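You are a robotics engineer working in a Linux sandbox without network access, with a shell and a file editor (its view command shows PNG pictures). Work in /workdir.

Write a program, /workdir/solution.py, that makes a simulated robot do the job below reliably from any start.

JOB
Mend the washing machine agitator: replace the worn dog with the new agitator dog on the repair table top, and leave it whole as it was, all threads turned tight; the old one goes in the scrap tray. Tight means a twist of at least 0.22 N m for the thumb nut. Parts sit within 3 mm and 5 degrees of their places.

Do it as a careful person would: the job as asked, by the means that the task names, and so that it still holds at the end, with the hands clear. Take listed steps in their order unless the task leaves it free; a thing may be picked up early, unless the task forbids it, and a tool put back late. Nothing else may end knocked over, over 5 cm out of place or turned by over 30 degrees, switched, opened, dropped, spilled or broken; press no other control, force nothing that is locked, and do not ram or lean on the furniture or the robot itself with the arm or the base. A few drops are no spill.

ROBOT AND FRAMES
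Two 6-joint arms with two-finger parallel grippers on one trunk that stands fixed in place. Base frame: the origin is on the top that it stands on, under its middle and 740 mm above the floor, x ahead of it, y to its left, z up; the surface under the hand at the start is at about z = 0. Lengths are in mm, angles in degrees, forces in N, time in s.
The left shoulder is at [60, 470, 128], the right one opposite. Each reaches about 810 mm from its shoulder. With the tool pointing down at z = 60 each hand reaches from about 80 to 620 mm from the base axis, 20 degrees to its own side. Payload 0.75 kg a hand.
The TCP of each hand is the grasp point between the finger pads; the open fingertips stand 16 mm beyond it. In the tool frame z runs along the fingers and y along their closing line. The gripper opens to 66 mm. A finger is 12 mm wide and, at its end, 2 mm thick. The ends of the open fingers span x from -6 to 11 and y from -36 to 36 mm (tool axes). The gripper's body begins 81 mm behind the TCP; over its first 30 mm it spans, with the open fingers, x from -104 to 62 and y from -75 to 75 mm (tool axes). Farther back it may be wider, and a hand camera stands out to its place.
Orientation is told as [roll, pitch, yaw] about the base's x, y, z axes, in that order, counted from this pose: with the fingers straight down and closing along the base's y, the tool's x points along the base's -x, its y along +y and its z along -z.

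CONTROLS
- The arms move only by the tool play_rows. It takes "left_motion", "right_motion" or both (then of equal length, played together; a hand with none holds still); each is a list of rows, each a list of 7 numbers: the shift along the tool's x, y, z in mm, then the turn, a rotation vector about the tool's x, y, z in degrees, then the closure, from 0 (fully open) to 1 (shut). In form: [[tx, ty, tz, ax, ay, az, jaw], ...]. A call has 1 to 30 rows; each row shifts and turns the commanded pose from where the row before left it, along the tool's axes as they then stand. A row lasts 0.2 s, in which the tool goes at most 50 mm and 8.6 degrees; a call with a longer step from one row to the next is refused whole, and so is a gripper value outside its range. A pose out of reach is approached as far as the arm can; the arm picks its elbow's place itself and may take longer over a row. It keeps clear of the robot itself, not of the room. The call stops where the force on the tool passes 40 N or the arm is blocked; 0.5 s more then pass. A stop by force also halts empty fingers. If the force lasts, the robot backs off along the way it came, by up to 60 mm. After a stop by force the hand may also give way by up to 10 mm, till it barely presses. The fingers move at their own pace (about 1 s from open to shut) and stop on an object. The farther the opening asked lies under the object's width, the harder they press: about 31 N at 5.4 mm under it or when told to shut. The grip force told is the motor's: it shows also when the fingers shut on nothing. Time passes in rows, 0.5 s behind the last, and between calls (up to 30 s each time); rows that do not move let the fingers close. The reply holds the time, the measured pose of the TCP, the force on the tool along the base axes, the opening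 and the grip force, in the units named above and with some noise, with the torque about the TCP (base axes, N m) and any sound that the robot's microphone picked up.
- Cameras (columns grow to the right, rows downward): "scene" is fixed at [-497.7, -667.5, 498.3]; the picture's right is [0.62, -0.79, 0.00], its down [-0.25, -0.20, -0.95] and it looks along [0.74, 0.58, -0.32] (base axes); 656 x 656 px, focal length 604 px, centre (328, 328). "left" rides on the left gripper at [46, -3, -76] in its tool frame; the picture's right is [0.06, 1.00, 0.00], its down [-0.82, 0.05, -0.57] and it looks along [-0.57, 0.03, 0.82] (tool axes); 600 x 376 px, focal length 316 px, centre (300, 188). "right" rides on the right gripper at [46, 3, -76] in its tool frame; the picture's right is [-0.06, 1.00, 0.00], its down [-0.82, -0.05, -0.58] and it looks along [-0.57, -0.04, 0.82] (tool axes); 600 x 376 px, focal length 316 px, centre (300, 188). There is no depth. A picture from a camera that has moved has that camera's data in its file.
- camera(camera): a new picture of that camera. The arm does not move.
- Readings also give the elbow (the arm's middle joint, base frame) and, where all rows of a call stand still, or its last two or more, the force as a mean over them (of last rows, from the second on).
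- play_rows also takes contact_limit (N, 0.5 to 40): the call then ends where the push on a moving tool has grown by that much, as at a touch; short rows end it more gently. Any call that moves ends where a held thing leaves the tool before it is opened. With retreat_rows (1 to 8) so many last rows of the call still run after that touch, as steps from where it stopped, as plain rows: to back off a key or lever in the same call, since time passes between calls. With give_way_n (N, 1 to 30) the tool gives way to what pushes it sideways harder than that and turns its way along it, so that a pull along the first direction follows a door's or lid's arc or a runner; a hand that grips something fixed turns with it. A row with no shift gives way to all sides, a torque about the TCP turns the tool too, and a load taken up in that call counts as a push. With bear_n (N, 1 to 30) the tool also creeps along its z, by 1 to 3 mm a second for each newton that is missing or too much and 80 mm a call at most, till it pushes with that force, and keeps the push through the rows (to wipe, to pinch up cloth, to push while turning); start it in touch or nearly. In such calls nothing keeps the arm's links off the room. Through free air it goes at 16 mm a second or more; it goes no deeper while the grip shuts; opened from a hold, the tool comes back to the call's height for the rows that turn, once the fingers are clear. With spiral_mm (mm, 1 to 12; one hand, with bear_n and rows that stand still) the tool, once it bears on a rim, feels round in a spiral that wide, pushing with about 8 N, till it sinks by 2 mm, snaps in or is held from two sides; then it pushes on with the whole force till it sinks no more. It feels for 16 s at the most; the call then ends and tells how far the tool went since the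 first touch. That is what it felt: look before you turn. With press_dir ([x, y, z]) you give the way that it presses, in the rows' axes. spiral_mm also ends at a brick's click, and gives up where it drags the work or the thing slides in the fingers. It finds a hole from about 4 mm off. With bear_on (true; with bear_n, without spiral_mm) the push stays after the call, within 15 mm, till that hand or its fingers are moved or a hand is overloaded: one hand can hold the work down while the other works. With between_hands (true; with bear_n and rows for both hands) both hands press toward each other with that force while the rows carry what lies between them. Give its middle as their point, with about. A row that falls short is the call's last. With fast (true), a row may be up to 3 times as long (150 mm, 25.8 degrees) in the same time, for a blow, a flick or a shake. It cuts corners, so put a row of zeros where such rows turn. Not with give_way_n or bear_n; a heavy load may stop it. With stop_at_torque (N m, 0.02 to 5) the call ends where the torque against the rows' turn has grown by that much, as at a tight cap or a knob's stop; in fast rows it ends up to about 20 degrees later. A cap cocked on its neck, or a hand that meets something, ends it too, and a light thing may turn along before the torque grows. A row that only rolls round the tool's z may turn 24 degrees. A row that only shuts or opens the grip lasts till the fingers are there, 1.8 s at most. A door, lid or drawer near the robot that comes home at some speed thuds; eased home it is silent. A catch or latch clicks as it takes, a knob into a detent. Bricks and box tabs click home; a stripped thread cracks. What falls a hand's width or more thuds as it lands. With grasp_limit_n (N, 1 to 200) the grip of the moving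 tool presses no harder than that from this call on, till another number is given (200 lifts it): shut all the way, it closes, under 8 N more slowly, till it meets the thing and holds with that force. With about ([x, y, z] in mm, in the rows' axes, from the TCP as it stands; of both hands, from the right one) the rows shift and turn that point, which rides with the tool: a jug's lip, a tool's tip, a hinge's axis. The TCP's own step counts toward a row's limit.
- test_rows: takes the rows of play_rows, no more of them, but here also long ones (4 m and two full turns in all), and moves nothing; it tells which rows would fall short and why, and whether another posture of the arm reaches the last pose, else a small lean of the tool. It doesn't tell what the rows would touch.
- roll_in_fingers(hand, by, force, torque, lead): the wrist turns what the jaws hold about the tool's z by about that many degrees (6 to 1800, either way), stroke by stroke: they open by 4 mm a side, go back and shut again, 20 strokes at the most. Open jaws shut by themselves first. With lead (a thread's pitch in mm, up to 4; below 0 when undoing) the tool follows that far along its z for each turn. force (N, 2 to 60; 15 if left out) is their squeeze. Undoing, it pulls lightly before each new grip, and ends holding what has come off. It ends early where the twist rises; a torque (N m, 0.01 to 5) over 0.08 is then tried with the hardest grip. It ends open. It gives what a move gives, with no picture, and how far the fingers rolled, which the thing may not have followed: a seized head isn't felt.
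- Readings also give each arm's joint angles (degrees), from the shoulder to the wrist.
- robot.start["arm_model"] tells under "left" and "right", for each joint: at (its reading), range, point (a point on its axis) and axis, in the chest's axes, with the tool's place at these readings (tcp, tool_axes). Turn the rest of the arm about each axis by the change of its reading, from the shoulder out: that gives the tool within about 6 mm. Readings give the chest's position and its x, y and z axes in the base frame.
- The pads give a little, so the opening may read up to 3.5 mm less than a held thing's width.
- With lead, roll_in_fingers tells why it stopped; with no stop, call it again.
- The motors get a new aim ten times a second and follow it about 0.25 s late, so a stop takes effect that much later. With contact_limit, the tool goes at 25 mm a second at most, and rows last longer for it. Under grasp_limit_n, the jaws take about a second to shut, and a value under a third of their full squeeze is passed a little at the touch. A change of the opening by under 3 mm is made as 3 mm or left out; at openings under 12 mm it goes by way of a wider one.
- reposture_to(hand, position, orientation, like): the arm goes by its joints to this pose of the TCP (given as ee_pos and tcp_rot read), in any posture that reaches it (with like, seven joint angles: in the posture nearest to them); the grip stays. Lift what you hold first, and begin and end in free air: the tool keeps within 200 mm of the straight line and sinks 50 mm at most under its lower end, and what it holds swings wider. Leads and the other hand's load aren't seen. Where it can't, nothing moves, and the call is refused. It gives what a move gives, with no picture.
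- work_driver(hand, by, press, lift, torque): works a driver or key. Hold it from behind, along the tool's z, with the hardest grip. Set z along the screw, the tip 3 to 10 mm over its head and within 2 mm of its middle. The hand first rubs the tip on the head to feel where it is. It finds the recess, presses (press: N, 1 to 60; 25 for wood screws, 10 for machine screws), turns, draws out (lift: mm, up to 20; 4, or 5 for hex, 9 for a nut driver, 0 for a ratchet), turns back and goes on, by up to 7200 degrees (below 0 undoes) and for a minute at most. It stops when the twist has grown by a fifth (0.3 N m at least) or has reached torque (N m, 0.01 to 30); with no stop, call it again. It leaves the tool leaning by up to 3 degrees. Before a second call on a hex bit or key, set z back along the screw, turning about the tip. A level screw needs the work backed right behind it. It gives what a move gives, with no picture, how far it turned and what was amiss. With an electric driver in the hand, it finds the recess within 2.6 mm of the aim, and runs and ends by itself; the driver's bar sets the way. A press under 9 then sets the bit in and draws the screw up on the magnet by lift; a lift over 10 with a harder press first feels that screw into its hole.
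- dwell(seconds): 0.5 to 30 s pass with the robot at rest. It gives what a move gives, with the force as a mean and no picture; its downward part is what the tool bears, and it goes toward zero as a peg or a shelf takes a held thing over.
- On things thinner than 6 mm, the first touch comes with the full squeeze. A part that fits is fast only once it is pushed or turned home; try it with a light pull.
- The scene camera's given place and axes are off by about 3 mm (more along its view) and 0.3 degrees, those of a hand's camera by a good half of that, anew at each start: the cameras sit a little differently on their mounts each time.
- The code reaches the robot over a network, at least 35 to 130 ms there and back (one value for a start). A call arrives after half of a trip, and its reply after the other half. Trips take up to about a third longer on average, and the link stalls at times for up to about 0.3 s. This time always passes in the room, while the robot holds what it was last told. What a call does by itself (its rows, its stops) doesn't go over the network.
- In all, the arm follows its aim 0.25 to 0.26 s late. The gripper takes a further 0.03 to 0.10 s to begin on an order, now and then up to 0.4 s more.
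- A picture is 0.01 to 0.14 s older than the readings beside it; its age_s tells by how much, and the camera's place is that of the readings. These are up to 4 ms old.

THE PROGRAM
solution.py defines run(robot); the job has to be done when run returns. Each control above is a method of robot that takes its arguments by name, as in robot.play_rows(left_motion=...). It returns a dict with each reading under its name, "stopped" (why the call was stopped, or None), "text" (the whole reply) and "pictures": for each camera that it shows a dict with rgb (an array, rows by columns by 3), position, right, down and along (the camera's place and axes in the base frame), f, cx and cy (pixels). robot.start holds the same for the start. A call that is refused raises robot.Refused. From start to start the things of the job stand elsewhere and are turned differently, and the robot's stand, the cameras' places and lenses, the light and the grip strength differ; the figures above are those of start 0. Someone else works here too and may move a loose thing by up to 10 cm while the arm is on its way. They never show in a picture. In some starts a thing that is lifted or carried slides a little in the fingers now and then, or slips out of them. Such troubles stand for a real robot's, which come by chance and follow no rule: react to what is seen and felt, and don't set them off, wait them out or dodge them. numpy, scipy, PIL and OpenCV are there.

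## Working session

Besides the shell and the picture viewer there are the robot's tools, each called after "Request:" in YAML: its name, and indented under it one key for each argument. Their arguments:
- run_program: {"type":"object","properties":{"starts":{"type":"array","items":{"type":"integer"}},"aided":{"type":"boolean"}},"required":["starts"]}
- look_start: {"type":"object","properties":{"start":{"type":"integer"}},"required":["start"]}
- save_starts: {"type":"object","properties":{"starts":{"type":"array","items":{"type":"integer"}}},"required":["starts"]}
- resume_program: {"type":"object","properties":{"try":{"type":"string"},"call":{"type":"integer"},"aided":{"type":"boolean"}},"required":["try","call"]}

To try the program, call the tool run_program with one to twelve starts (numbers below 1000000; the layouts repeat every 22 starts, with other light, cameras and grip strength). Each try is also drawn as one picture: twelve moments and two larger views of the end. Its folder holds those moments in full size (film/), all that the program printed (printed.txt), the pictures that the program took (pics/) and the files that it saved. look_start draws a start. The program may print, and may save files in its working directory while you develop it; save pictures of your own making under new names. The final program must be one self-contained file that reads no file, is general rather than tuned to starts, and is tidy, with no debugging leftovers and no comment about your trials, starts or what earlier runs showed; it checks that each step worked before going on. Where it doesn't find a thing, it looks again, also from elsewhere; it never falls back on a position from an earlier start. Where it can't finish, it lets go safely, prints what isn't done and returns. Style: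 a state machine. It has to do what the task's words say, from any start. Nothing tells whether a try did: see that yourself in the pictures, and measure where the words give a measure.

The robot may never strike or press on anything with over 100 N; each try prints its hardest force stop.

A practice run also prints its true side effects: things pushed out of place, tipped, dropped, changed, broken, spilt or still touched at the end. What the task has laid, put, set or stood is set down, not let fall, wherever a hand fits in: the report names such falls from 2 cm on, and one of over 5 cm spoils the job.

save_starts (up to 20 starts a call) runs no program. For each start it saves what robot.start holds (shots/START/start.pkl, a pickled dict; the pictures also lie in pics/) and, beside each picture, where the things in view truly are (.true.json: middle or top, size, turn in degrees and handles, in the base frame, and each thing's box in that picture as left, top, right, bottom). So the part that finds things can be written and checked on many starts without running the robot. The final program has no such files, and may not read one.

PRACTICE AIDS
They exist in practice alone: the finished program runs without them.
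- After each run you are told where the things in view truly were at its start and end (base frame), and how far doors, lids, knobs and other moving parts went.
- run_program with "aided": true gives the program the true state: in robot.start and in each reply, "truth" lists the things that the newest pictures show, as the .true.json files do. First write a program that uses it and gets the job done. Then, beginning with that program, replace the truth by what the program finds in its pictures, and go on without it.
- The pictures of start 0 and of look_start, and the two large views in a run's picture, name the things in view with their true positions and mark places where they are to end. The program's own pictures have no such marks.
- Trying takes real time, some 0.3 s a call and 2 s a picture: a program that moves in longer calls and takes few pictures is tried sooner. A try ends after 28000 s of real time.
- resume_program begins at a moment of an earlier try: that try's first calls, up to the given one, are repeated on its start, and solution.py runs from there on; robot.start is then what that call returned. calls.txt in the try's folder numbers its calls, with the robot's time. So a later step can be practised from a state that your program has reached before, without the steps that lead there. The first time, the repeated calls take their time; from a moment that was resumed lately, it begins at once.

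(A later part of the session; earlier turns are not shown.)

```bash
cd /workdir && wc -l src/*.py && cat tmp/w1.py && cat src/g_room.py
```

```text
  135 src/a_geometry.py
   43 src/b_kinematics.py
  143 src/c_shapes.py
  208 src/d_vision.py
  208 src/e_arm.py
   57 src/f_calibration.py
  427 src/g_room.py
  194 src/h_scout.py
  237 src/i_fitter.py
  222 src/j_job.py
 1874 total
exec(open('/workdir/tmp/sn.py').read())
import sys
R,arms,d=load('064_start13',56)
print(R.wall,len(R.clutter),xy(R.agitator.pose),xy(R.new_dog.pose),xy(R.tray.pose),xy(R.leaflet.pose))
for n in ('hauling','rehearse'):
    def mk(f,n):
        def g(s,*a):
            try: r=f(s,*a); print(n,getattr(a[1],'name',None) or a[1].side,xy(a[2]),round(r[0],1)); return r
            except Blocked as e: print(n,getattr(a[1],'name',None) or a[1].side,xy(a[2]),e); raise
        return g
    setattr(Room,n,mk(getattr(Room,n),n))
try: print(R.workplace(arms))
except Failure as e: print(e)
im=np.full((720,420,3),255,np.uint8)
for p in R.clutter: cv2.circle(im,(int((p[0]+60)/2),int((700-p[1])/2)),3,(0,0,0),-1)
for p in R.spots(R.sleeve)[0]: cv2.circle(im,(int((p[0,3]+60)/2),int((700-p[1,3])/2)),2,(255,0,0),-1)
write('/workdir/tmp/m.png',im)
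# ---------------------------------------------------------------- the things on the table

CLEAR_OF_STUD = 222.  # the height of a part's bottom when it is lifted off the agitator
HOVER = 35.  # how far above its aim a hand pauses to look
LEANS = np.unique(np.outer([-1, 1], [0, 15, 30, 40, 47, 53, 60, 75, 90, 110, 130]))
TABLE = lattice(np.arange(-60, 760, 20), span(700, 20), [0])


class Thing:
    """Its shape is what a camera sees, its bulk what an arm keeps away from. It has a pose while it is known to
    stand on the table. It is sought at each of the yaws, or as it was turned, then fitted by each of its sides,
    give or take twirl. Its flanks are its poses when it has fallen over, first on its side."""

    sides, flanks = (0,), ()

    def __init__(self, name, shape, bulk, radius, yaws=None, twirl=0.):
        self.name, self.shape, self.bulk, self.radius, self.yaws, self.twirl = name, shape, bulk, radius, yaws, twirl
        self.pose = None


class Part(Thing):
    """The fingers open to opening, take it at the height grip and then read width, or up to excess more. On the
    agitator its bottom lies at the height seat, give or take the play, and it meets nothing above the height gate."""

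    play, likeness, excess = shifts(0, 1, 9, 0.25), 0.4, 3.5

    def __init__(self, name, shape, radius, height, grip, width, opening, seat, gate):
        super().__init__(name, shape, Shape(rings=[(0, radius, 0, height)]), radius)
        self.grip, self.width, self.opening, self.seat, self.gate = grip, width, opening, shift(z=seat), gate
        self.hull = np.vstack([[0, 0, 0], circle(radius, 0, 30)[::2, :3], circle(radius, 0.7 * height, 30)[::2, :3]])
        self.grasps, self.skews = np.arange(0, 360, 30), np.zeros(12)
        self.seated_holds, self.berth = self.holds(self.grasps), None
        self.flanks = ([shift(z=radius) @ turn(1, 90) @ shift(z=-height / 2)] * (height > radius)
                       + [shift(z=height) @ turn(1, 180)] * (radius < 20))

    def holds(self, yaws, leans=(0,)):
        """Its poses in the frame of a tool that grips it at these yaws and leans."""
        yaw, lean = lattice(yaws, leans).T
        height = self.grip - 9 + 3 * np.sin(np.radians(2 * abs(lean))).clip(0)
        return inv(shift(z=height) @ turn(2, yaw) @ turn(1, lean) @ DOWN @ shift(z=-9))

    def loose_holds(self, pose):
        """All holds by which it may be taken up from the pose, and what speaks against each. Fallen over, it is taken
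        high enough to spare the table; a big part leaves the fingers no room beyond 75 degrees."""
        leans = LEANS[(abs(LEANS) <= 75) | (self.radius < 20)]
        holds = self.holds(self.grasps + self.skews, leans)
        lack = (13 - (pose @ inv(holds) @ shift(z=9))[:, 2, 3]).clip(0) * lies(pose)
        return holds @ inv(pose) @ shift(z=-lack) @ pose, np.repeat(abs(self.skews) / 4, len(leans))


class Dog(Part):
    """In its pocket it is held upright with the camera outside, or leaning out with the camera inside. Off the table
    it may be taken somewhat askew, if need be."""

    play, excess = shifts(1.5, 0.5), 8.

    def __init__(self, name, shape, sides, likeness):
        super().__init__(name, shape, radius=12, height=22, grip=27, width=17.3, opening=32, seat=112, gate=121)
        self.sides, self.likeness, self.seat, self.twirl = sides, likeness, POCKETS[0], 45
        self.grasps, self.skews = lattice(np.arange(0, 360, 90), span(34, 17)).T
        self.flanks[:1] = shift(z=9) @ turn(1, 90) @ turn(2, sides) @ shift(z=-11)
        self.seated_holds = np.vstack([self.holds([180]), self.holds([0], [30])])


class Agitator:
    """The base, turned as its carrier is, with the parts that are on it."""

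    name, radius, yaws, sides, flanks = 'agitator', 110, None, (0,), ()

    def __init__(self, *parts):
        self.parts, self.pose = list(parts), None

    def has(self, name):
        return any(part.name == name for part in self.parts)

    def without(self, *left_out):
        """What shows of it, but for the dog that is changed; the sleeve hides the carrier, and the cup the nut."""
        hidden = ['new dog', 'worn dog'] + ['nut'] * self.has('cup')
        shown = [part.shape.at(part.seat) for part in self.parts if part not in left_out and part.name not in hidden]
        return sum(shown, BASE + (STUD if self.has('sleeve') else CARRIER))

    @property
    def shape(self):
        return self.without()

    @property
    def bulk(self):
        base = Shape(rings=[(0, 110, 0, 22), (0, 88, 0, 42), (0, 62, 0, 60), (0, 42, 0, 134), (0, 25, 0, 210)])
        return sum((part.bulk.at(part.seat) for part in self.parts), base)

    @property
    def twirl(self):
        return 0 if self.has('sleeve') else 45


Move = collections.namedtuple('Move', 'effort arm hold goal')


class Room:
    """What is known of the things on the table, and where that lets the arms go."""

    def __init__(self):
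        self.cup = Part('cup', CUP, radius=42, height=73, grip=71, width=28, opening=54, seat=161, gate=185)
        self.nut = Part('nut', NUT, radius=17, height=18, grip=20, width=32.5, opening=48, seat=176, gate=213)
        self.retainer = Part('retainer', RETAINER, radius=45, height=20, grip=24, width=38.4, opening=51, seat=156,
                             gate=213)
        self.sleeve = Part('sleeve', SLEEVE, radius=62, height=96, grip=99, width=46.2, opening=66, seat=60, gate=140)
        self.sleeve.bulk = Shape(rings=[(0, 62, 0, 72), (0, 45, 72, 81), (0, 24, 81, 96)])
        self.sleeve.flanks = [shift(z=53) @ turn(1, 107) @ shift(z=-48)]  # on its auger, the neck slopes down
        self.worn_dog = Dog('worn dog', WORN_DOG, sides=(0, 90), likeness=0.4)
        self.new_dog = Dog('new dog', NEW_DOG, sides=(0, 90, 180, 270), likeness=0.65)
        self.agitator = Agitator(self.worn_dog, self.sleeve, self.retainer, self.nut, self.cup)
        self.tray = Thing('scrap tray', TRAY, block((-65, 65), (-50, 50), 0, 22), 65, range(0, 180, 30), 23)
        self.leaflet = Thing('leaflet', LEAFLET, LEAFLET, 210, range(-120, -59, 10), 8)
        self.clutter = TABLE[:1]  # the points of the table that were not seen to be bare
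        self.table, self.wall = TABLE, 560.  # the points of the table, and how far ahead the wall behind it stands
        self.lane = None  # the poses through which the agitator is slid

    @staticmethod
    def bare(views):
        return np.max([view.sample(view.tone(WOOD), view.pixels(TABLE)[None])[0] for view in views], 0) > 0.1

    def note_table(self, views):
        """The table ends where hardly any wood is seen."""
        inside, bare = np.ones(len(TABLE), bool), self.bare(views)
        for along in TABLE.T[:2]:
            lines, counts = np.unique(along[bare], return_counts=True)
            lines = lines[counts > counts.max() / 4]
            inside &= (along >= lines.min()) & (along <= lines.max())
        self.table, self.wall = TABLE[inside], TABLE[inside, 0].max() - 10

    def note_clutter(self, views):
        self.clutter = TABLE[~self.bare(views) & (apart(shift(*TABLE.T), self.agitator.pose) > 150)]

    def standing(self, *ignored):
        things = (self.agitator, self.tray, self.leaflet, self.cup, self.nut, self.retainer, self.sleeve,
                  self.worn_dog, self.new_dog)
        return [thing for thing in things if thing.pose is not None and thing not in ignored]

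    def place_of(self, part):
        return self.agitator.pose @ part.seat if part in self.agitator.parts else part.pose

    def blockers(self, view, *ignored):
        """The shapes that may hide something from the view, with their poses."""
        load = [(view.arm.load.shape, view.tool @ view.arm.hold)] if view.arm.load else []
        return FIXTURES + load + [(thing.shape, thing.pose) for thing in self.standing(*ignored)]

    def distance(self, points, *ignored):
        bulks = FIXTURES + [(thing.bulk, thing.pose) for thing in self.standing(*ignored)]
        return np.min([self.wall - points[..., 0], *(bulk.distance(carry(inv(at), points)) for bulk, at in bulks)], 0)

    def clearance(self, arm, joints, gap, *ignored, load=None, low=1.):
        """How near each posture comes to anything. The height of the fingers' ends counts low times over."""
        middles, radii = arm.balls(joints, gap, load)
        table = (middles[..., 2] - radii) * np.where(radii < 15, low, 1) + 5 * (radii > 0)
        return np.minimum(self.distance(middles, *ignored) - radii, table).min(-1)

    def effort(self, arm, tools, gap, *ignored):
        """How awkward each pose of the tool is; infinite where the arm cannot take it."""
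        joints = arm.solve(tools)
        leeway = arm.leeway(joints)
        room = np.zeros(leeway.shape)
        room[leeway > 0] = self.clearance(arm, joints[leeway > 0], gap, *ignored, low=8)
        effort = (3 * ramp(leeway, 14, 0) ** 2 + 10 * ramp(room, 45, 5) ** 2 + abs(joints[..., 5]) / 600
                  + (180 - tilt_of(tools)) / 20 + 3 * ramp(tilt_of(tools), 150, 125) ** 2)
        for blocked in arm.shunned:
            effort += 6 * ramp(norm(joints - blocked, axis=-1), 50, 10)
        return np.where(room > 5, effort, np.inf)

    @staticmethod
    def hover(pose, hold):
        """Where the tool waits above a pose of a part: on the agitator, clear of the stud; where a fallen part's top
        slopes down, clear of its overhang."""
        overhang = 1.4 * HOVER * np.maximum(-pose[..., 2, 2], 0)
        return shift(overhang * pose[..., 0, 2], overhang * pose[..., 1, 2],
                     np.maximum(HOVER, (CLEAR_OF_STUD - pose[..., 2, 3]) * aloft(pose))) @ pose @ inv(hold)

    def handling(self, arm, part, poses, holds, *ignored):
        """For each pose of the part and each hold, the effort of taking it up or setting it down there."""
        poses = poses[:, None]
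        return np.maximum(*(self.effort(arm, tools, part.opening, part, *ignored)
                            for tools in (poses @ inv(holds), self.hover(poses, holds))))

    def headroom(self, arm):
        """How far the hand has to rise to get clear of things."""
        heights = np.arange(0, 210, 10)
        joints = arm.solve(shift(z=heights) @ arm.pose)
        room = self.clearance(arm, joints, arm.gap, load=arm.load).clip(None, 20)
        return heights[np.where(arm.leeway(joints) > 0, room, -np.inf).argmax()]

    def spots(self, part, step=25):
        """Bare places on the table for the part, and how cramped each is."""
        places = lattice(np.arange(40, 520, step), span(610, step), [0])
        places = places[norm(abs(places) - [60, 470, 0], axis=1) > HOUSING + 33]
        room = np.minimum(self.distance(places, part), cKDTree(self.clutter).query(places)[0]) - part.radius
        poses = shift(*places[room > 16].T)[:, None] @ turn(2, np.arange(0, 360, 60))
        return poses.reshape(-1, 4, 4), np.repeat(4 * ramp(room[room > 16], 70, 16) ** 2, 6)

    def parking(self, part, near, count=None):
        """So many of the best spots for the part to wait on, and their costs."""
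        spots, cramped = self.spots(part)
        costs = cramped / 4 + apart(spots, near) / 20 + 40 * self.in_lane(part, spots)
        best = np.argsort(costs)[:count]
        return spots[best], costs[best]

    def in_lane(self, part, poses):
        """Whether the agitator would meet the part there; only the cup is off while it is slid."""
        gaps = apart(poses[..., None, :, :], self.lane).min(-1) - self.agitator.radius - part.radius
        return (gaps < 25) & (part is self.cup)

    def plan(self, arms, part, goals, costs=0., within=None):
        """The next move that brings the part to one of the goals within the tray or the agitator, or on the table;
        where no hand can do it in one, a move to a spot on the way. A hand that holds the part goes on with it."""
        on_stud, moves, ways = part in self.agitator.parts and part is not self.cup, [], []
        for arm in arms:
            if arm.load is part:
                holds, take = arm.hold[None], np.zeros(1)
            elif any(other.load is part for other in arms):
                continue
            else:
                holds, take = (part.seated_holds, 0) if on_stud else part.loose_holds(self.place_of(part))
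                take = take + self.handling(arm, part, self.place_of(part)[None], holds, self.support(part))[0]
            holds, take = holds[take < np.inf], take[take < np.inf]
            if len(holds):
                ways.append((arm, holds, take))
                effort = take + self.finish(arm, part, goals, holds, within) + np.reshape(costs, (-1, 1))
                moves.append(cheapest(effort, arm, holds, goals))
        if within and all(move.effort > 9 for move in moves):
            spots, onward = self.spots(part, 45)
            every = part.holds(np.unique(part.grasps), span(30, 30))
            onward = onward + apart(spots, goals[0]) / 200
            onward = onward + np.min([(self.handling(arm, part, spots, every)
                                       + self.finish(arm, part, goals, every, within).min(0)).min(1)
                                      for arm in arms], 0)
            spots, onward = spots[onward < np.inf], onward[onward < np.inf]
            for arm, holds, take in ways:
                effort = take + self.handling(arm, part, spots, holds) + onward[:, None] + 5
                moves.append(cheapest(effort, arm, holds, spots))
        return best_of(moves, f'no hand can bring the {part.name} to its place')

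    def righting(self, arms, part):
        """The goals for a part that has fallen over, and their costs: upright, or else handily on its side."""
        spots, costs = self.spots(part, 45)
        costs += apart(spots, part.pose) / 100
        lying, holds = shift(z=4) @ spots @ part.flanks[0], part.holds([0, 180], (-47, 47))
        onward = costs + 12 + np.min([self.handling(arm, part, lying, holds).min(1) for arm in arms], 0)
        best, rolls = np.argsort(onward)[:200], turn(2, np.unique(part.grasps))
        lying = (lying[best, None] @ rolls).reshape(-1, 4, 4)
        return np.vstack([spots, lying]), np.r_[costs, np.repeat(onward[best], len(rolls))]

    def support(self, part):
        """What the part stands in."""
        if part in self.agitator.parts or aloft(part.pose):
            return self.agitator
        return self.tray if apart(part.pose, self.tray.pose) < 50 else None

    def finish(self, arm, part, goals, holds, within):
        """The effort of each goal with each hold; on the agitator only holds like the part's seated ones will do."""
        effort = self.handling(arm, part, goals, holds, within)
        if within is self.agitator:
            axes = np.einsum('hij,sij->hs', holds[:, :3, :3], part.seated_holds[:, :3, :3])
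            effort[:, axes.max(1) < 1 + 2 * np.cos(np.radians(14))] = np.inf
        return effort

    def seating(self, arm, part):
        """The easiest way for the arm to hold the part on its seat."""
        goals = (self.agitator.pose @ part.seat)[None]
        effort = self.handling(arm, part, goals, part.seated_holds, self.agitator)
        return best_of([cheapest(effort, arm, part.seated_holds, goals)], f'no hand can reach the {part.name}')

    def track(self, goal):
        """The poses of the agitator on its straight way to the goal."""
        start = self.agitator.pose
        return nudge(start, np.linspace(0, 1, 7)[:, None] * offset(goal, start) * [1, 1, 0, 0, 0, 0])

    def hauling(self, arms, part, goal):
        """The best way to slide the agitator by the part straight to the goal."""
        poses, holds = self.track(goal) @ part.seat, part.holds(np.arange(0, 360, 15), span(40, 10))
        return best_of([cheapest(self.handling(arm, part, poses, holds, self.agitator).max(0, keepdims=True), arm,
                                 holds, [goal]) for arm in arms], 'no hand can slide the agitator')

    def workplace(self, arms):
        """The arm that is to work on the agitator, and where that should stand for it. The parts get their berths."""
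        home, options = self.agitator.pose, []
        for arm in arms:
            poses = nudge(home, shifts(280, 10))
            poses = poses[self.distance(poses[:, :3, 3], self.agitator) > self.agitator.radius + 16]
            effort = self.handling(arm, self.sleeve, poses @ self.sleeve.seat, self.sleeve.holds(span(120, 120)),
                                   self.agitator).min(1) + apart(poses, home) / 70 + (apart(poses, home) > 0)
            poses, effort = poses[effort < np.inf], effort[effort < np.inf]
            # All round the stud the hand must have room, and but for the wrist's roll reach the pockets.
            pockets = turn(2, np.arange(0, 360, 30)) @ POCKETS[0] @ inv(self.worn_dog.seated_holds[0])
            joints = arm.solve(poses[:, None] @ pockets)
            leeway = arm.leeway(joints * [1, 1, 1, 1, 1, 0]).min(1)
            room = self.clearance(arm, joints, self.nut.opening, self.agitator).min(1)
            effort += 4 * ramp(leeway, 8, 0) ** 2 + 6 * ramp(room, 45, 10) ** 2
            options += [(effort[i], arm, poses[i]) for i in np.flatnonzero((leeway > 1) & (room > 10))]
        tried, plans = [], []
        for effort, arm, pose in sorted(options, key=lambda option: option[0]):
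            if len(plans) < 4 and len(tried) < 20 and all(apart(pose, other) > 35 for other in tried):
                tried.append(pose)
                room = self.distance(self.track(pose)[:, :3, 3], self.agitator) - self.agitator.radius
                if room.min() < min(12, room[0] - 1):
                    continue
                with contextlib.suppress(Blocked):
                    effort += sum(self.hauling(arms, part, pose).effort for part in (self.nut, self.cup)) / 2
                    carrying, berths = self.rehearse(arms, arm, pose)
                    plans.append((effort + 6 * ramp(room[1:].min(), 60, 10) ** 2 + carrying / 3, arm, pose, berths))
        if not plans:
            raise Failure('there is no place where a hand can work on the agitator')
        _, arm, pose, berths = min(plans, key=lambda plan: plan[0])
        self.lane = self.track(pose)
        for part in self.agitator.parts:
            part.berth = berths.get(part.name)
        return arm, pose

    def rehearse(self, arms, worker, pose):
        """The effort of all the carrying if the agitator stood at the pose, and the parts' berths. The biggest part
        chooses first; the middle of the table stays free for passing things from hand to hand. The cup comes off
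        before the agitator is slid, so it must wait out of the way."""
        room, effort, berths = copy.deepcopy(self), 0., {}
        room.lane = self.track(pose)
        for part in (room.sleeve, room.retainer, room.nut, room.cup):
            room.agitator.pose = room.lane[0 if part is room.cup else -1]
            spots, costs = room.spots(part)
            costs += (3 * ramp(abs(spots[:, 1, 3]), 240, 80) + 4 * ramp(apart(spots, room.new_dog.pose), 170, 70)
                      + apart(spots, pose) / 300)
            if part is room.cup:
                costs += np.minimum(room.handling(worker, part, spots, part.seated_holds[::3]).min(1), 10)
                costs[room.in_lane(part, spots)] = np.inf
            move = room.plan(arms if part is room.cup else [worker], part, spots[costs < np.inf], costs[costs < np.inf])
            room.agitator.parts.remove(part)
            part.pose, berths[part.name], effort = move.goal, move.goal, effort + move.effort
        room.agitator.pose = pose
        effort += room.plan(arms, room.worn_dog, *room.scrap(), room.tray).effort
        return effort + room.plan(arms, room.new_dog, pose @ POCKETS, 0, room.agitator).effort, berths

    def seek(self, thing, shape, views):
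        """All places for the thing, and how well the colours there agree with the shape's in the views."""
        step = np.clip(thing.radius / 4, 8, 20)
        places = lattice(np.arange(-60, self.wall, step), span(700, step), [0])
        places = places[cKDTree(self.table).query(places)[0] < 50]
        places = places[self.distance(places, thing) > min(thing.radius / 2, 30)]
        yaws = thing.yaws or [0 if thing.pose is None else yaw_of(thing.pose)]
        middles, scores = places + [0, 0, shape.skin[:, 2].mean()], np.zeros((len(places), len(yaws)))
        poses = shift(*places.T)[:, None] @ turn(2, yaws)
        for view in views:
            eye = view.pose[:3, 3]
            behind = eye + (middles - eye) * eye[2] / (eye[2] - middles[:, 2:])
            seen = view.open_to(behind, shift(), self.blockers(view, thing))
            seen &= norm(view.pixels(middles) - view.centre, axis=1) < 450
            mask = view.backed(self.table) if isinstance(thing, Part) else 1  # the wall is as pale as some parts
            scores[seen] += view.colour(shape, poses[seen].reshape(-1, 4, 4), mask=mask).clip(0).reshape(-1, len(yaws))
        return poses.reshape(-1, 4, 4), scores.ravel()

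    def scrap(self):
        """The goals for the worn dog in the tray, and their costs; it may lie there as it has fallen."""
        places = lattice([-20, 0, 20], [0], [4], np.arange(0, 360, 30))
        goals, costs = self.tray.pose @ upright(*places.T), abs(places[:, 0]) / 20
        flanks = self.worn_dog.flanks
        return np.vstack([goals, *(goals @ flank for flank in flanks)]), np.r_[costs, np.tile(costs + 4, len(flanks))]

    def vantage(self, arm, thing, point, distances, tried, lowest=110., aim=17.):
        """The effort and pose of the tool for a good look at the point, unlike those from the postures tried."""
        yaw, lean, distance = lattice(np.arange(0, 360, 20), span(45, 15), distances).T
        sight = arm.eye[:3, 3] + distance[:, None] * turn(1, -aim)[:3, 2]
        tools = shift(*point) @ turn(2, yaw) @ turn(1, lean) @ DOWN @ shift(*-sight.T)
        joints, eyes = arm.solve(tools), (tools @ arm.eye)[:, None, :3, 3]
        effort = self.effort(arm, tools, WIDEST) + distance / 100 + 5 * ramp(abs(joints[:, 3]), 35, 60)
        effort += 10 * (self.distance(point + (eyes - point) * np.linspace(0.1, 1, 16)[:, None], thing).min(1) < 5)
        for other in tried:
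            effort += 8 * ramp(norm((joints - other) * [1, 1, 1, 1.5, 1.5, 0.5], axis=1), 80, 0)
        effort = np.where((tools[:, 2, 3] > lowest) & (effort < np.inf), effort, np.inf)
        return effort.min(), tools[effort.argmin()]

    def route(self, arm, goal):
        """The legs of a way to the goal: straight there if that is clear, else up or in, across, and down."""
        def detours(pose):
            out = pose[:2, 3] - arm.shoulder[:2, 3]
            straight = shift(*pose[:3, 3]) @ turn(2, yaw_of(pose)) @ DOWN
            for height, radius in lattice([0, 160, 270, 315, 350, 400], [900, 420, 320, 220]):
                step = [*out * (min(radius / norm(out), 1) - 1), max(height - pose[2, 3], 0)]
                if any(step):
                    yield shift(*step) @ (pose if radius > 500 else straight)

        def safety(legs):
            path = np.vstack([arm.joints, *legs])
            if arm.leeway(path).min() < min(0, *arm.leeway(path[[0, -1]]) - 0.5):
                return -np.inf
            path = np.linspace(path[:-1], path[1:], 2).reshape(-1, 6)
            path = np.vstack([path, (path[:len(path) // 2] + path[len(path) // 2:]) / 2])
            places = arm.tool(path)[:, :3, 3]
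            ends = np.minimum(*(norm(places - pose[:3, 3], axis=1) for pose in (start, goal)))
            room = self.clearance(arm, path, arm.gap, load=arm.load)
            return min((room + np.maximum(28 - 0.15 * ends, 0)).min(), 30)

        start = arm.pose
        if safety([arm.arc(start, goal)]) >= 30:
            return [arm.arc(start, goal)]
        ups = [(start, [])] + [(via, [arm.line(start, via)]) for via in detours(start)]
        downs = [(goal, [])] + [(via, [arm.line(via, goal)]) for via in detours(goal)]
        ups, downs = ([(via, legs) for via, legs in ends if not legs or arm.leeway(legs[0]).min() > -1]
                      for ends in (ups, downs))
        ways = sorted((up + [arm.arc(top, far)] + down for top, up in ups for far, down in downs),
                      key=lambda legs: sum(map(len, legs)) + 2 * len(legs))
        best = (12, None)
        for legs in ways:
            best = max(best, (safety(legs), legs), key=lambda way: way[0])
            if best[0] >= 30:
                break
        if not best[1]:
            raise Blocked(f'there is no clear way for the {arm.side} arm')
        return best[1]


def cheapest(efforts, arm, holds, goals):
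    """The move of least effort, from a table of goals by holds."""
    if not efforts.size:
        return Move(np.inf, arm, None, None)
    goal, hold = np.unravel_index(efforts.argmin(), efforts.shape)
    return Move(efforts[goal, hold], arm, holds[hold], goals[goal])


def best_of(moves, trouble):
    if all(move.effort == np.inf for move in moves):
        raise Blocked(trouble)
    return min(moves, key=lambda move: move.effort)
```

```bash
cd /workdir && cat src/j_job.py
```

```text
# ---------------------------------------------------------------- the job

class State(enum.Enum):
    CALIBRATE = 'find the agitator'
    SURVEY = 'find the other things on the table'
    CUP_OFF = 'take off the cup'
    SLIDE_OUT = 'slide the agitator to where a hand can work on it'
    NUT_OFF = 'unscrew the nut'
    RETAINER_OFF = 'take off the retainer'
    SLEEVE_OFF = 'take off the sleeve'
    DOG_OUT = 'put the worn dog in the scrap tray'
    DOG_IN = 'set in the new dog'
    SLEEVE_ON = 'put on the sleeve'
    RETAINER_ON = 'put on the retainer'
    NUT_ON = 'screw the nut tight'
    CUP_ON = 'press on the cup'
    SLIDE_BACK = 'slide the agitator back'
    DONE = 'take the hands clear'


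class Job(Fitter):
    """The state machine. After a mishap the things are found again, and the same state is entered afresh."""

    def __init__(self, robot):
        super().__init__(robot)
        self.state, self.views, self.doubtful = State.CALIBRATE, [], []
        self.worker = self.home = self.workplace = None
        room = self.room
        self.machine = {  # state: what it does, and the next state
            State.CALIBRATE: (self.calibrate, State.SURVEY),
            State.SURVEY: (self.survey, State.CUP_OFF),
            State.CUP_OFF: (lambda: self.take_off(room.cup), State.SLIDE_OUT),
            State.SLIDE_OUT: (self.slide_out, State.NUT_OFF),
            State.NUT_OFF: (self.unscrew, State.RETAINER_OFF),
            State.RETAINER_OFF: (lambda: self.take_off(room.retainer), State.SLEEVE_OFF),
            State.SLEEVE_OFF: (lambda: self.take_off(room.sleeve), State.DOG_OUT),
            State.DOG_OUT: (self.scrap_dog, State.DOG_IN),
            State.DOG_IN: (lambda: self.put_on(room.new_dog), State.SLEEVE_ON),
            State.SLEEVE_ON: (lambda: self.put_on(room.sleeve), State.RETAINER_ON),
            State.RETAINER_ON: (lambda: self.put_on(room.retainer), State.NUT_ON),
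            State.NUT_ON: (self.screw_on, State.CUP_ON),
            State.CUP_ON: (self.press_on, State.SLIDE_BACK),
            State.SLIDE_BACK: (lambda: self.slide(room.cup, self.home), State.DONE)}

    def run(self):
        mishaps = collections.Counter()
        while self.state is not State.DONE and mishaps[self.state] < 6:
            action, following = self.machine[self.state]
            try:
                if self.doubtful:
                    self.recover()
                action()
                self.state = following
            except (Failure, self.arms[0].robot.Refused) as trouble:
                print(f'While trying to {self.state.value}: {trouble}.')
                mishaps[self.state] += 1
                missed = trouble.thing if isinstance(trouble, Lost) else self.agitator
                for thing in (*(arm.load for arm in self.arms), missed):
                    if self.worker and thing and thing not in self.doubtful:
                        self.doubtful.append(thing)
        self.withdraw()
        undone = [state.value for state in list(State)[list(State).index(self.state):-1]]
        print('Not done: ' + '; '.join(undone) + '.' if undone else 'The agitator is mended.')

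    def withdraw(self):
        for step, arm in itertools.product((self.free, self.rest), self.arms):
            with contextlib.suppress(Failure, arm.robot.Refused):
                step(arm)

    def recover(self):
        """Frees the hands, and finds again each thing whose place is in doubt."""
        for arm in self.arms:
            self.free(arm)
        while self.doubtful:
            thing = self.doubtful[-1]
            near = isinstance(thing, Part) and apart(self.room.place_of(thing), self.agitator.pose) < 130
            if not (near and self.search_agitator(thing)):
                self.locate(thing)
            if thing not in (self.room.worn_dog, *self.agitator.parts):
                self.stand_up(thing)
            self.doubtful.pop()

    def calibrate(self):
        views = [view for arm in self.arms for view in self.sweep(arm)]
        self.guess(self.agitator, CUP.at(self.room.cup.seat), views)
        self.calibration.stands.append(self.agitator.pose)
        self.learn(views)
        for view in views:
            view.place()
        self.room.note_table(views)
        self.guess(self.room.leaflet, LEAFLET, views)
        for arm in self.arms[::-1]:
            views += self.circle_agitator(arm, 4, 320)
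        for view in views:
            view.place()
        self.views, self.home = views, self.agitator.pose

    def survey(self):
        room = self.room
        for thing in (room.leaflet, room.tray, room.new_dog):
            self.views += self.locate(thing, self.views)
        room.note_clutter(self.views)
        self.worker, self.workplace = room.workplace(self.arms)
        self.views.clear()

    def take_off(self, part):
        """A part that has fallen on the way is also brought to its berth, or as near as a hand can."""
        def plan():
            return self.room.plan(self.arms, part, *self.room.parking(part, part.berth, 400))

        def astray():
            with contextlib.suppress(Blocked):
                return apart(plan().goal, part.pose) > 60

        if part in self.agitator.parts or self.room.in_lane(part, part.pose) or astray():
            self.put_aside(self.take(part, plan))

    def slide_out(self):
        """The hand that is to work there is calibrated once more, in the postures of that work."""
        arm, nut, home = self.worker, self.room.nut, self.calibration.stands[0]
        self.slide(nut, self.workplace)
        self.calibration.stands.append(upright(*self.agitator.pose[:2, 3]))
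        arm.grip(WIDEST)
        self.circle_agitator(arm, 2, 260)
        for roll in (-140, -50, 50, 140):
            self.travel(arm, shift(z=90) @ self.agitator.pose @ nut.seat @ inv(self.nut_hold(arm, roll).hold))
            self.learn([arm.look()])
        self.home = shift(*offset(self.calibration.stands[0], home)[:2]) @ self.home

    def unscrew(self):
        """Near the thread's end, a light pull after each stroke tells whether the nut has come off."""
        arm, nut = self.worker, self.room.nut
        if nut not in self.agitator.parts:
            self.take_off(nut)
            return
        self.approach(nut, lambda: self.nut_hold(arm, 150))
        for stroke in range(14):
            self.turn_nut(arm, -150 - arm.joints[5], 0 if stroke else 4)
            if (nut.seat[2, 3] > NUT_LOOSE - 0.3 or stroke > 7) and self.lift(arm):
                self.put_aside(arm)
                return
            self.regrip_nut(arm, 150)
        raise Failure('the nut does not come off')

    def face_pocket(self):
        """Turns the model of the carrier till its first pocket is the one that holds no new dog. The round parts are
        to come back as they stood."""
        arm, room, agitator = self.worker, self.room, self.agitator
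        self.travel(arm, agitator.pose @ shift(z=NUT_DOWN + 60) @ inv(self.nut_hold(arm, 0).hold) @ shift(15))
        arm.grip(WIDEST)
        view = self.inspect(arm, agitator)
        yellow = [view.colour(NEW_DOG, pose[None], pose)[0] for pose in agitator.pose @ POCKETS]
        agitator.pose = agitator.pose @ turn(2, 90 * np.argmin(yellow))
        if min(yellow) > 0 or not self.sight(view, agitator, agitator.pose, 6, turned=4):
            raise Lost(agitator, 'does not show which dog is to be changed')
        for part in (room.sleeve, room.retainer, room.cup):
            part.seat = upright(0, 0, part.seat[2, 3], -yaw_of(agitator.pose))

    def scrap_dog(self):
        room, dog = self.room, self.room.worn_dog
        if dog in self.agitator.parts:
            self.face_pocket()
        while room.support(dog) is not room.tray:
            arm = self.fetch(dog, room.scrap, room.tray)
            above = shift(z=[55, 25, 0]) @ room.hover(room.plan([arm], dog, *room.scrap(), room.tray).goal, arm.hold)
            self.travel(arm, above[np.argmax(arm.leeway(arm.solve(above)) > 0)])
            self.inspect(arm, room.tray)
            self.set_down(arm, room.plan([arm], dog, *room.scrap(), room.tray).goal)

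    def bring(self, part):
        """Measures the agitator while the hand is empty, then fetches the part."""
        arm = self.worker
        tool = self.agitator.pose @ part.seat @ inv(self.room.seating(arm, part).hold)
        self.travel(arm, shift(z=245 - tool[2, 3]) @ tool)
        self.inspect(arm, self.agitator)
        return self.fetch(part, lambda: ((self.agitator.pose @ part.seat)[None], 0), self.agitator)

    def check_seat(self, arm, part, within):
        height = self.gauge(self.inspect(arm, self.agitator), part)
        if height is None or height > within:
            raise Lost(part, 'is not on its seat')

    def put_on(self, part):
        if part not in self.agitator.parts:
            if isinstance(part, Dog):
                self.face_pocket()
            arm = self.bring(part)
            self.insert(arm, part, 2.7)
            self.release(arm)
            self.check_seat(arm, part, 3)

    def screw_on(self):
        """When the nut is down the twist rises; the hand then bears on it, so that the base stays, and turns on."""
        arm, nut = self.worker, self.room.nut
        if nut in self.agitator.parts:
            self.approach(nut, lambda: self.nut_hold(arm, 0))
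        else:
            nut.seat = shift(z=NUT_LOOSE)
            nut.seat = shift(z=NUT_LOOSE + self.insert(self.bring(nut), nut, 9))
        for _ in range(16):
            stopped = self.turn_nut(arm, 112 - arm.joints[5], 1.2, step=12, stop_at_torque=0.15)
            if stopped and nut.seat[2, 3] < NUT_DOWN + 2 and self.tighten_nut(arm):
                nut.seat = shift(z=NUT_DOWN)
                self.release(arm)
                return
            self.regrip_nut(arm, -160)
        raise Failure('the nut does not get tight')

    def press_on(self):
        cup = self.room.cup
        if cup in self.agitator.parts:
            arm = self.approach(cup, lambda: self.room.seating(self.worker, cup))
        else:
            arm = self.bring(cup)
            self.insert(arm, cup, 9)
        self.press_cup(arm)
        self.release(arm)
        self.check_seat(arm, cup, 3 if arm.sound == 'snap' else 0.8)


def run(robot):
    Job(robot).run()
```

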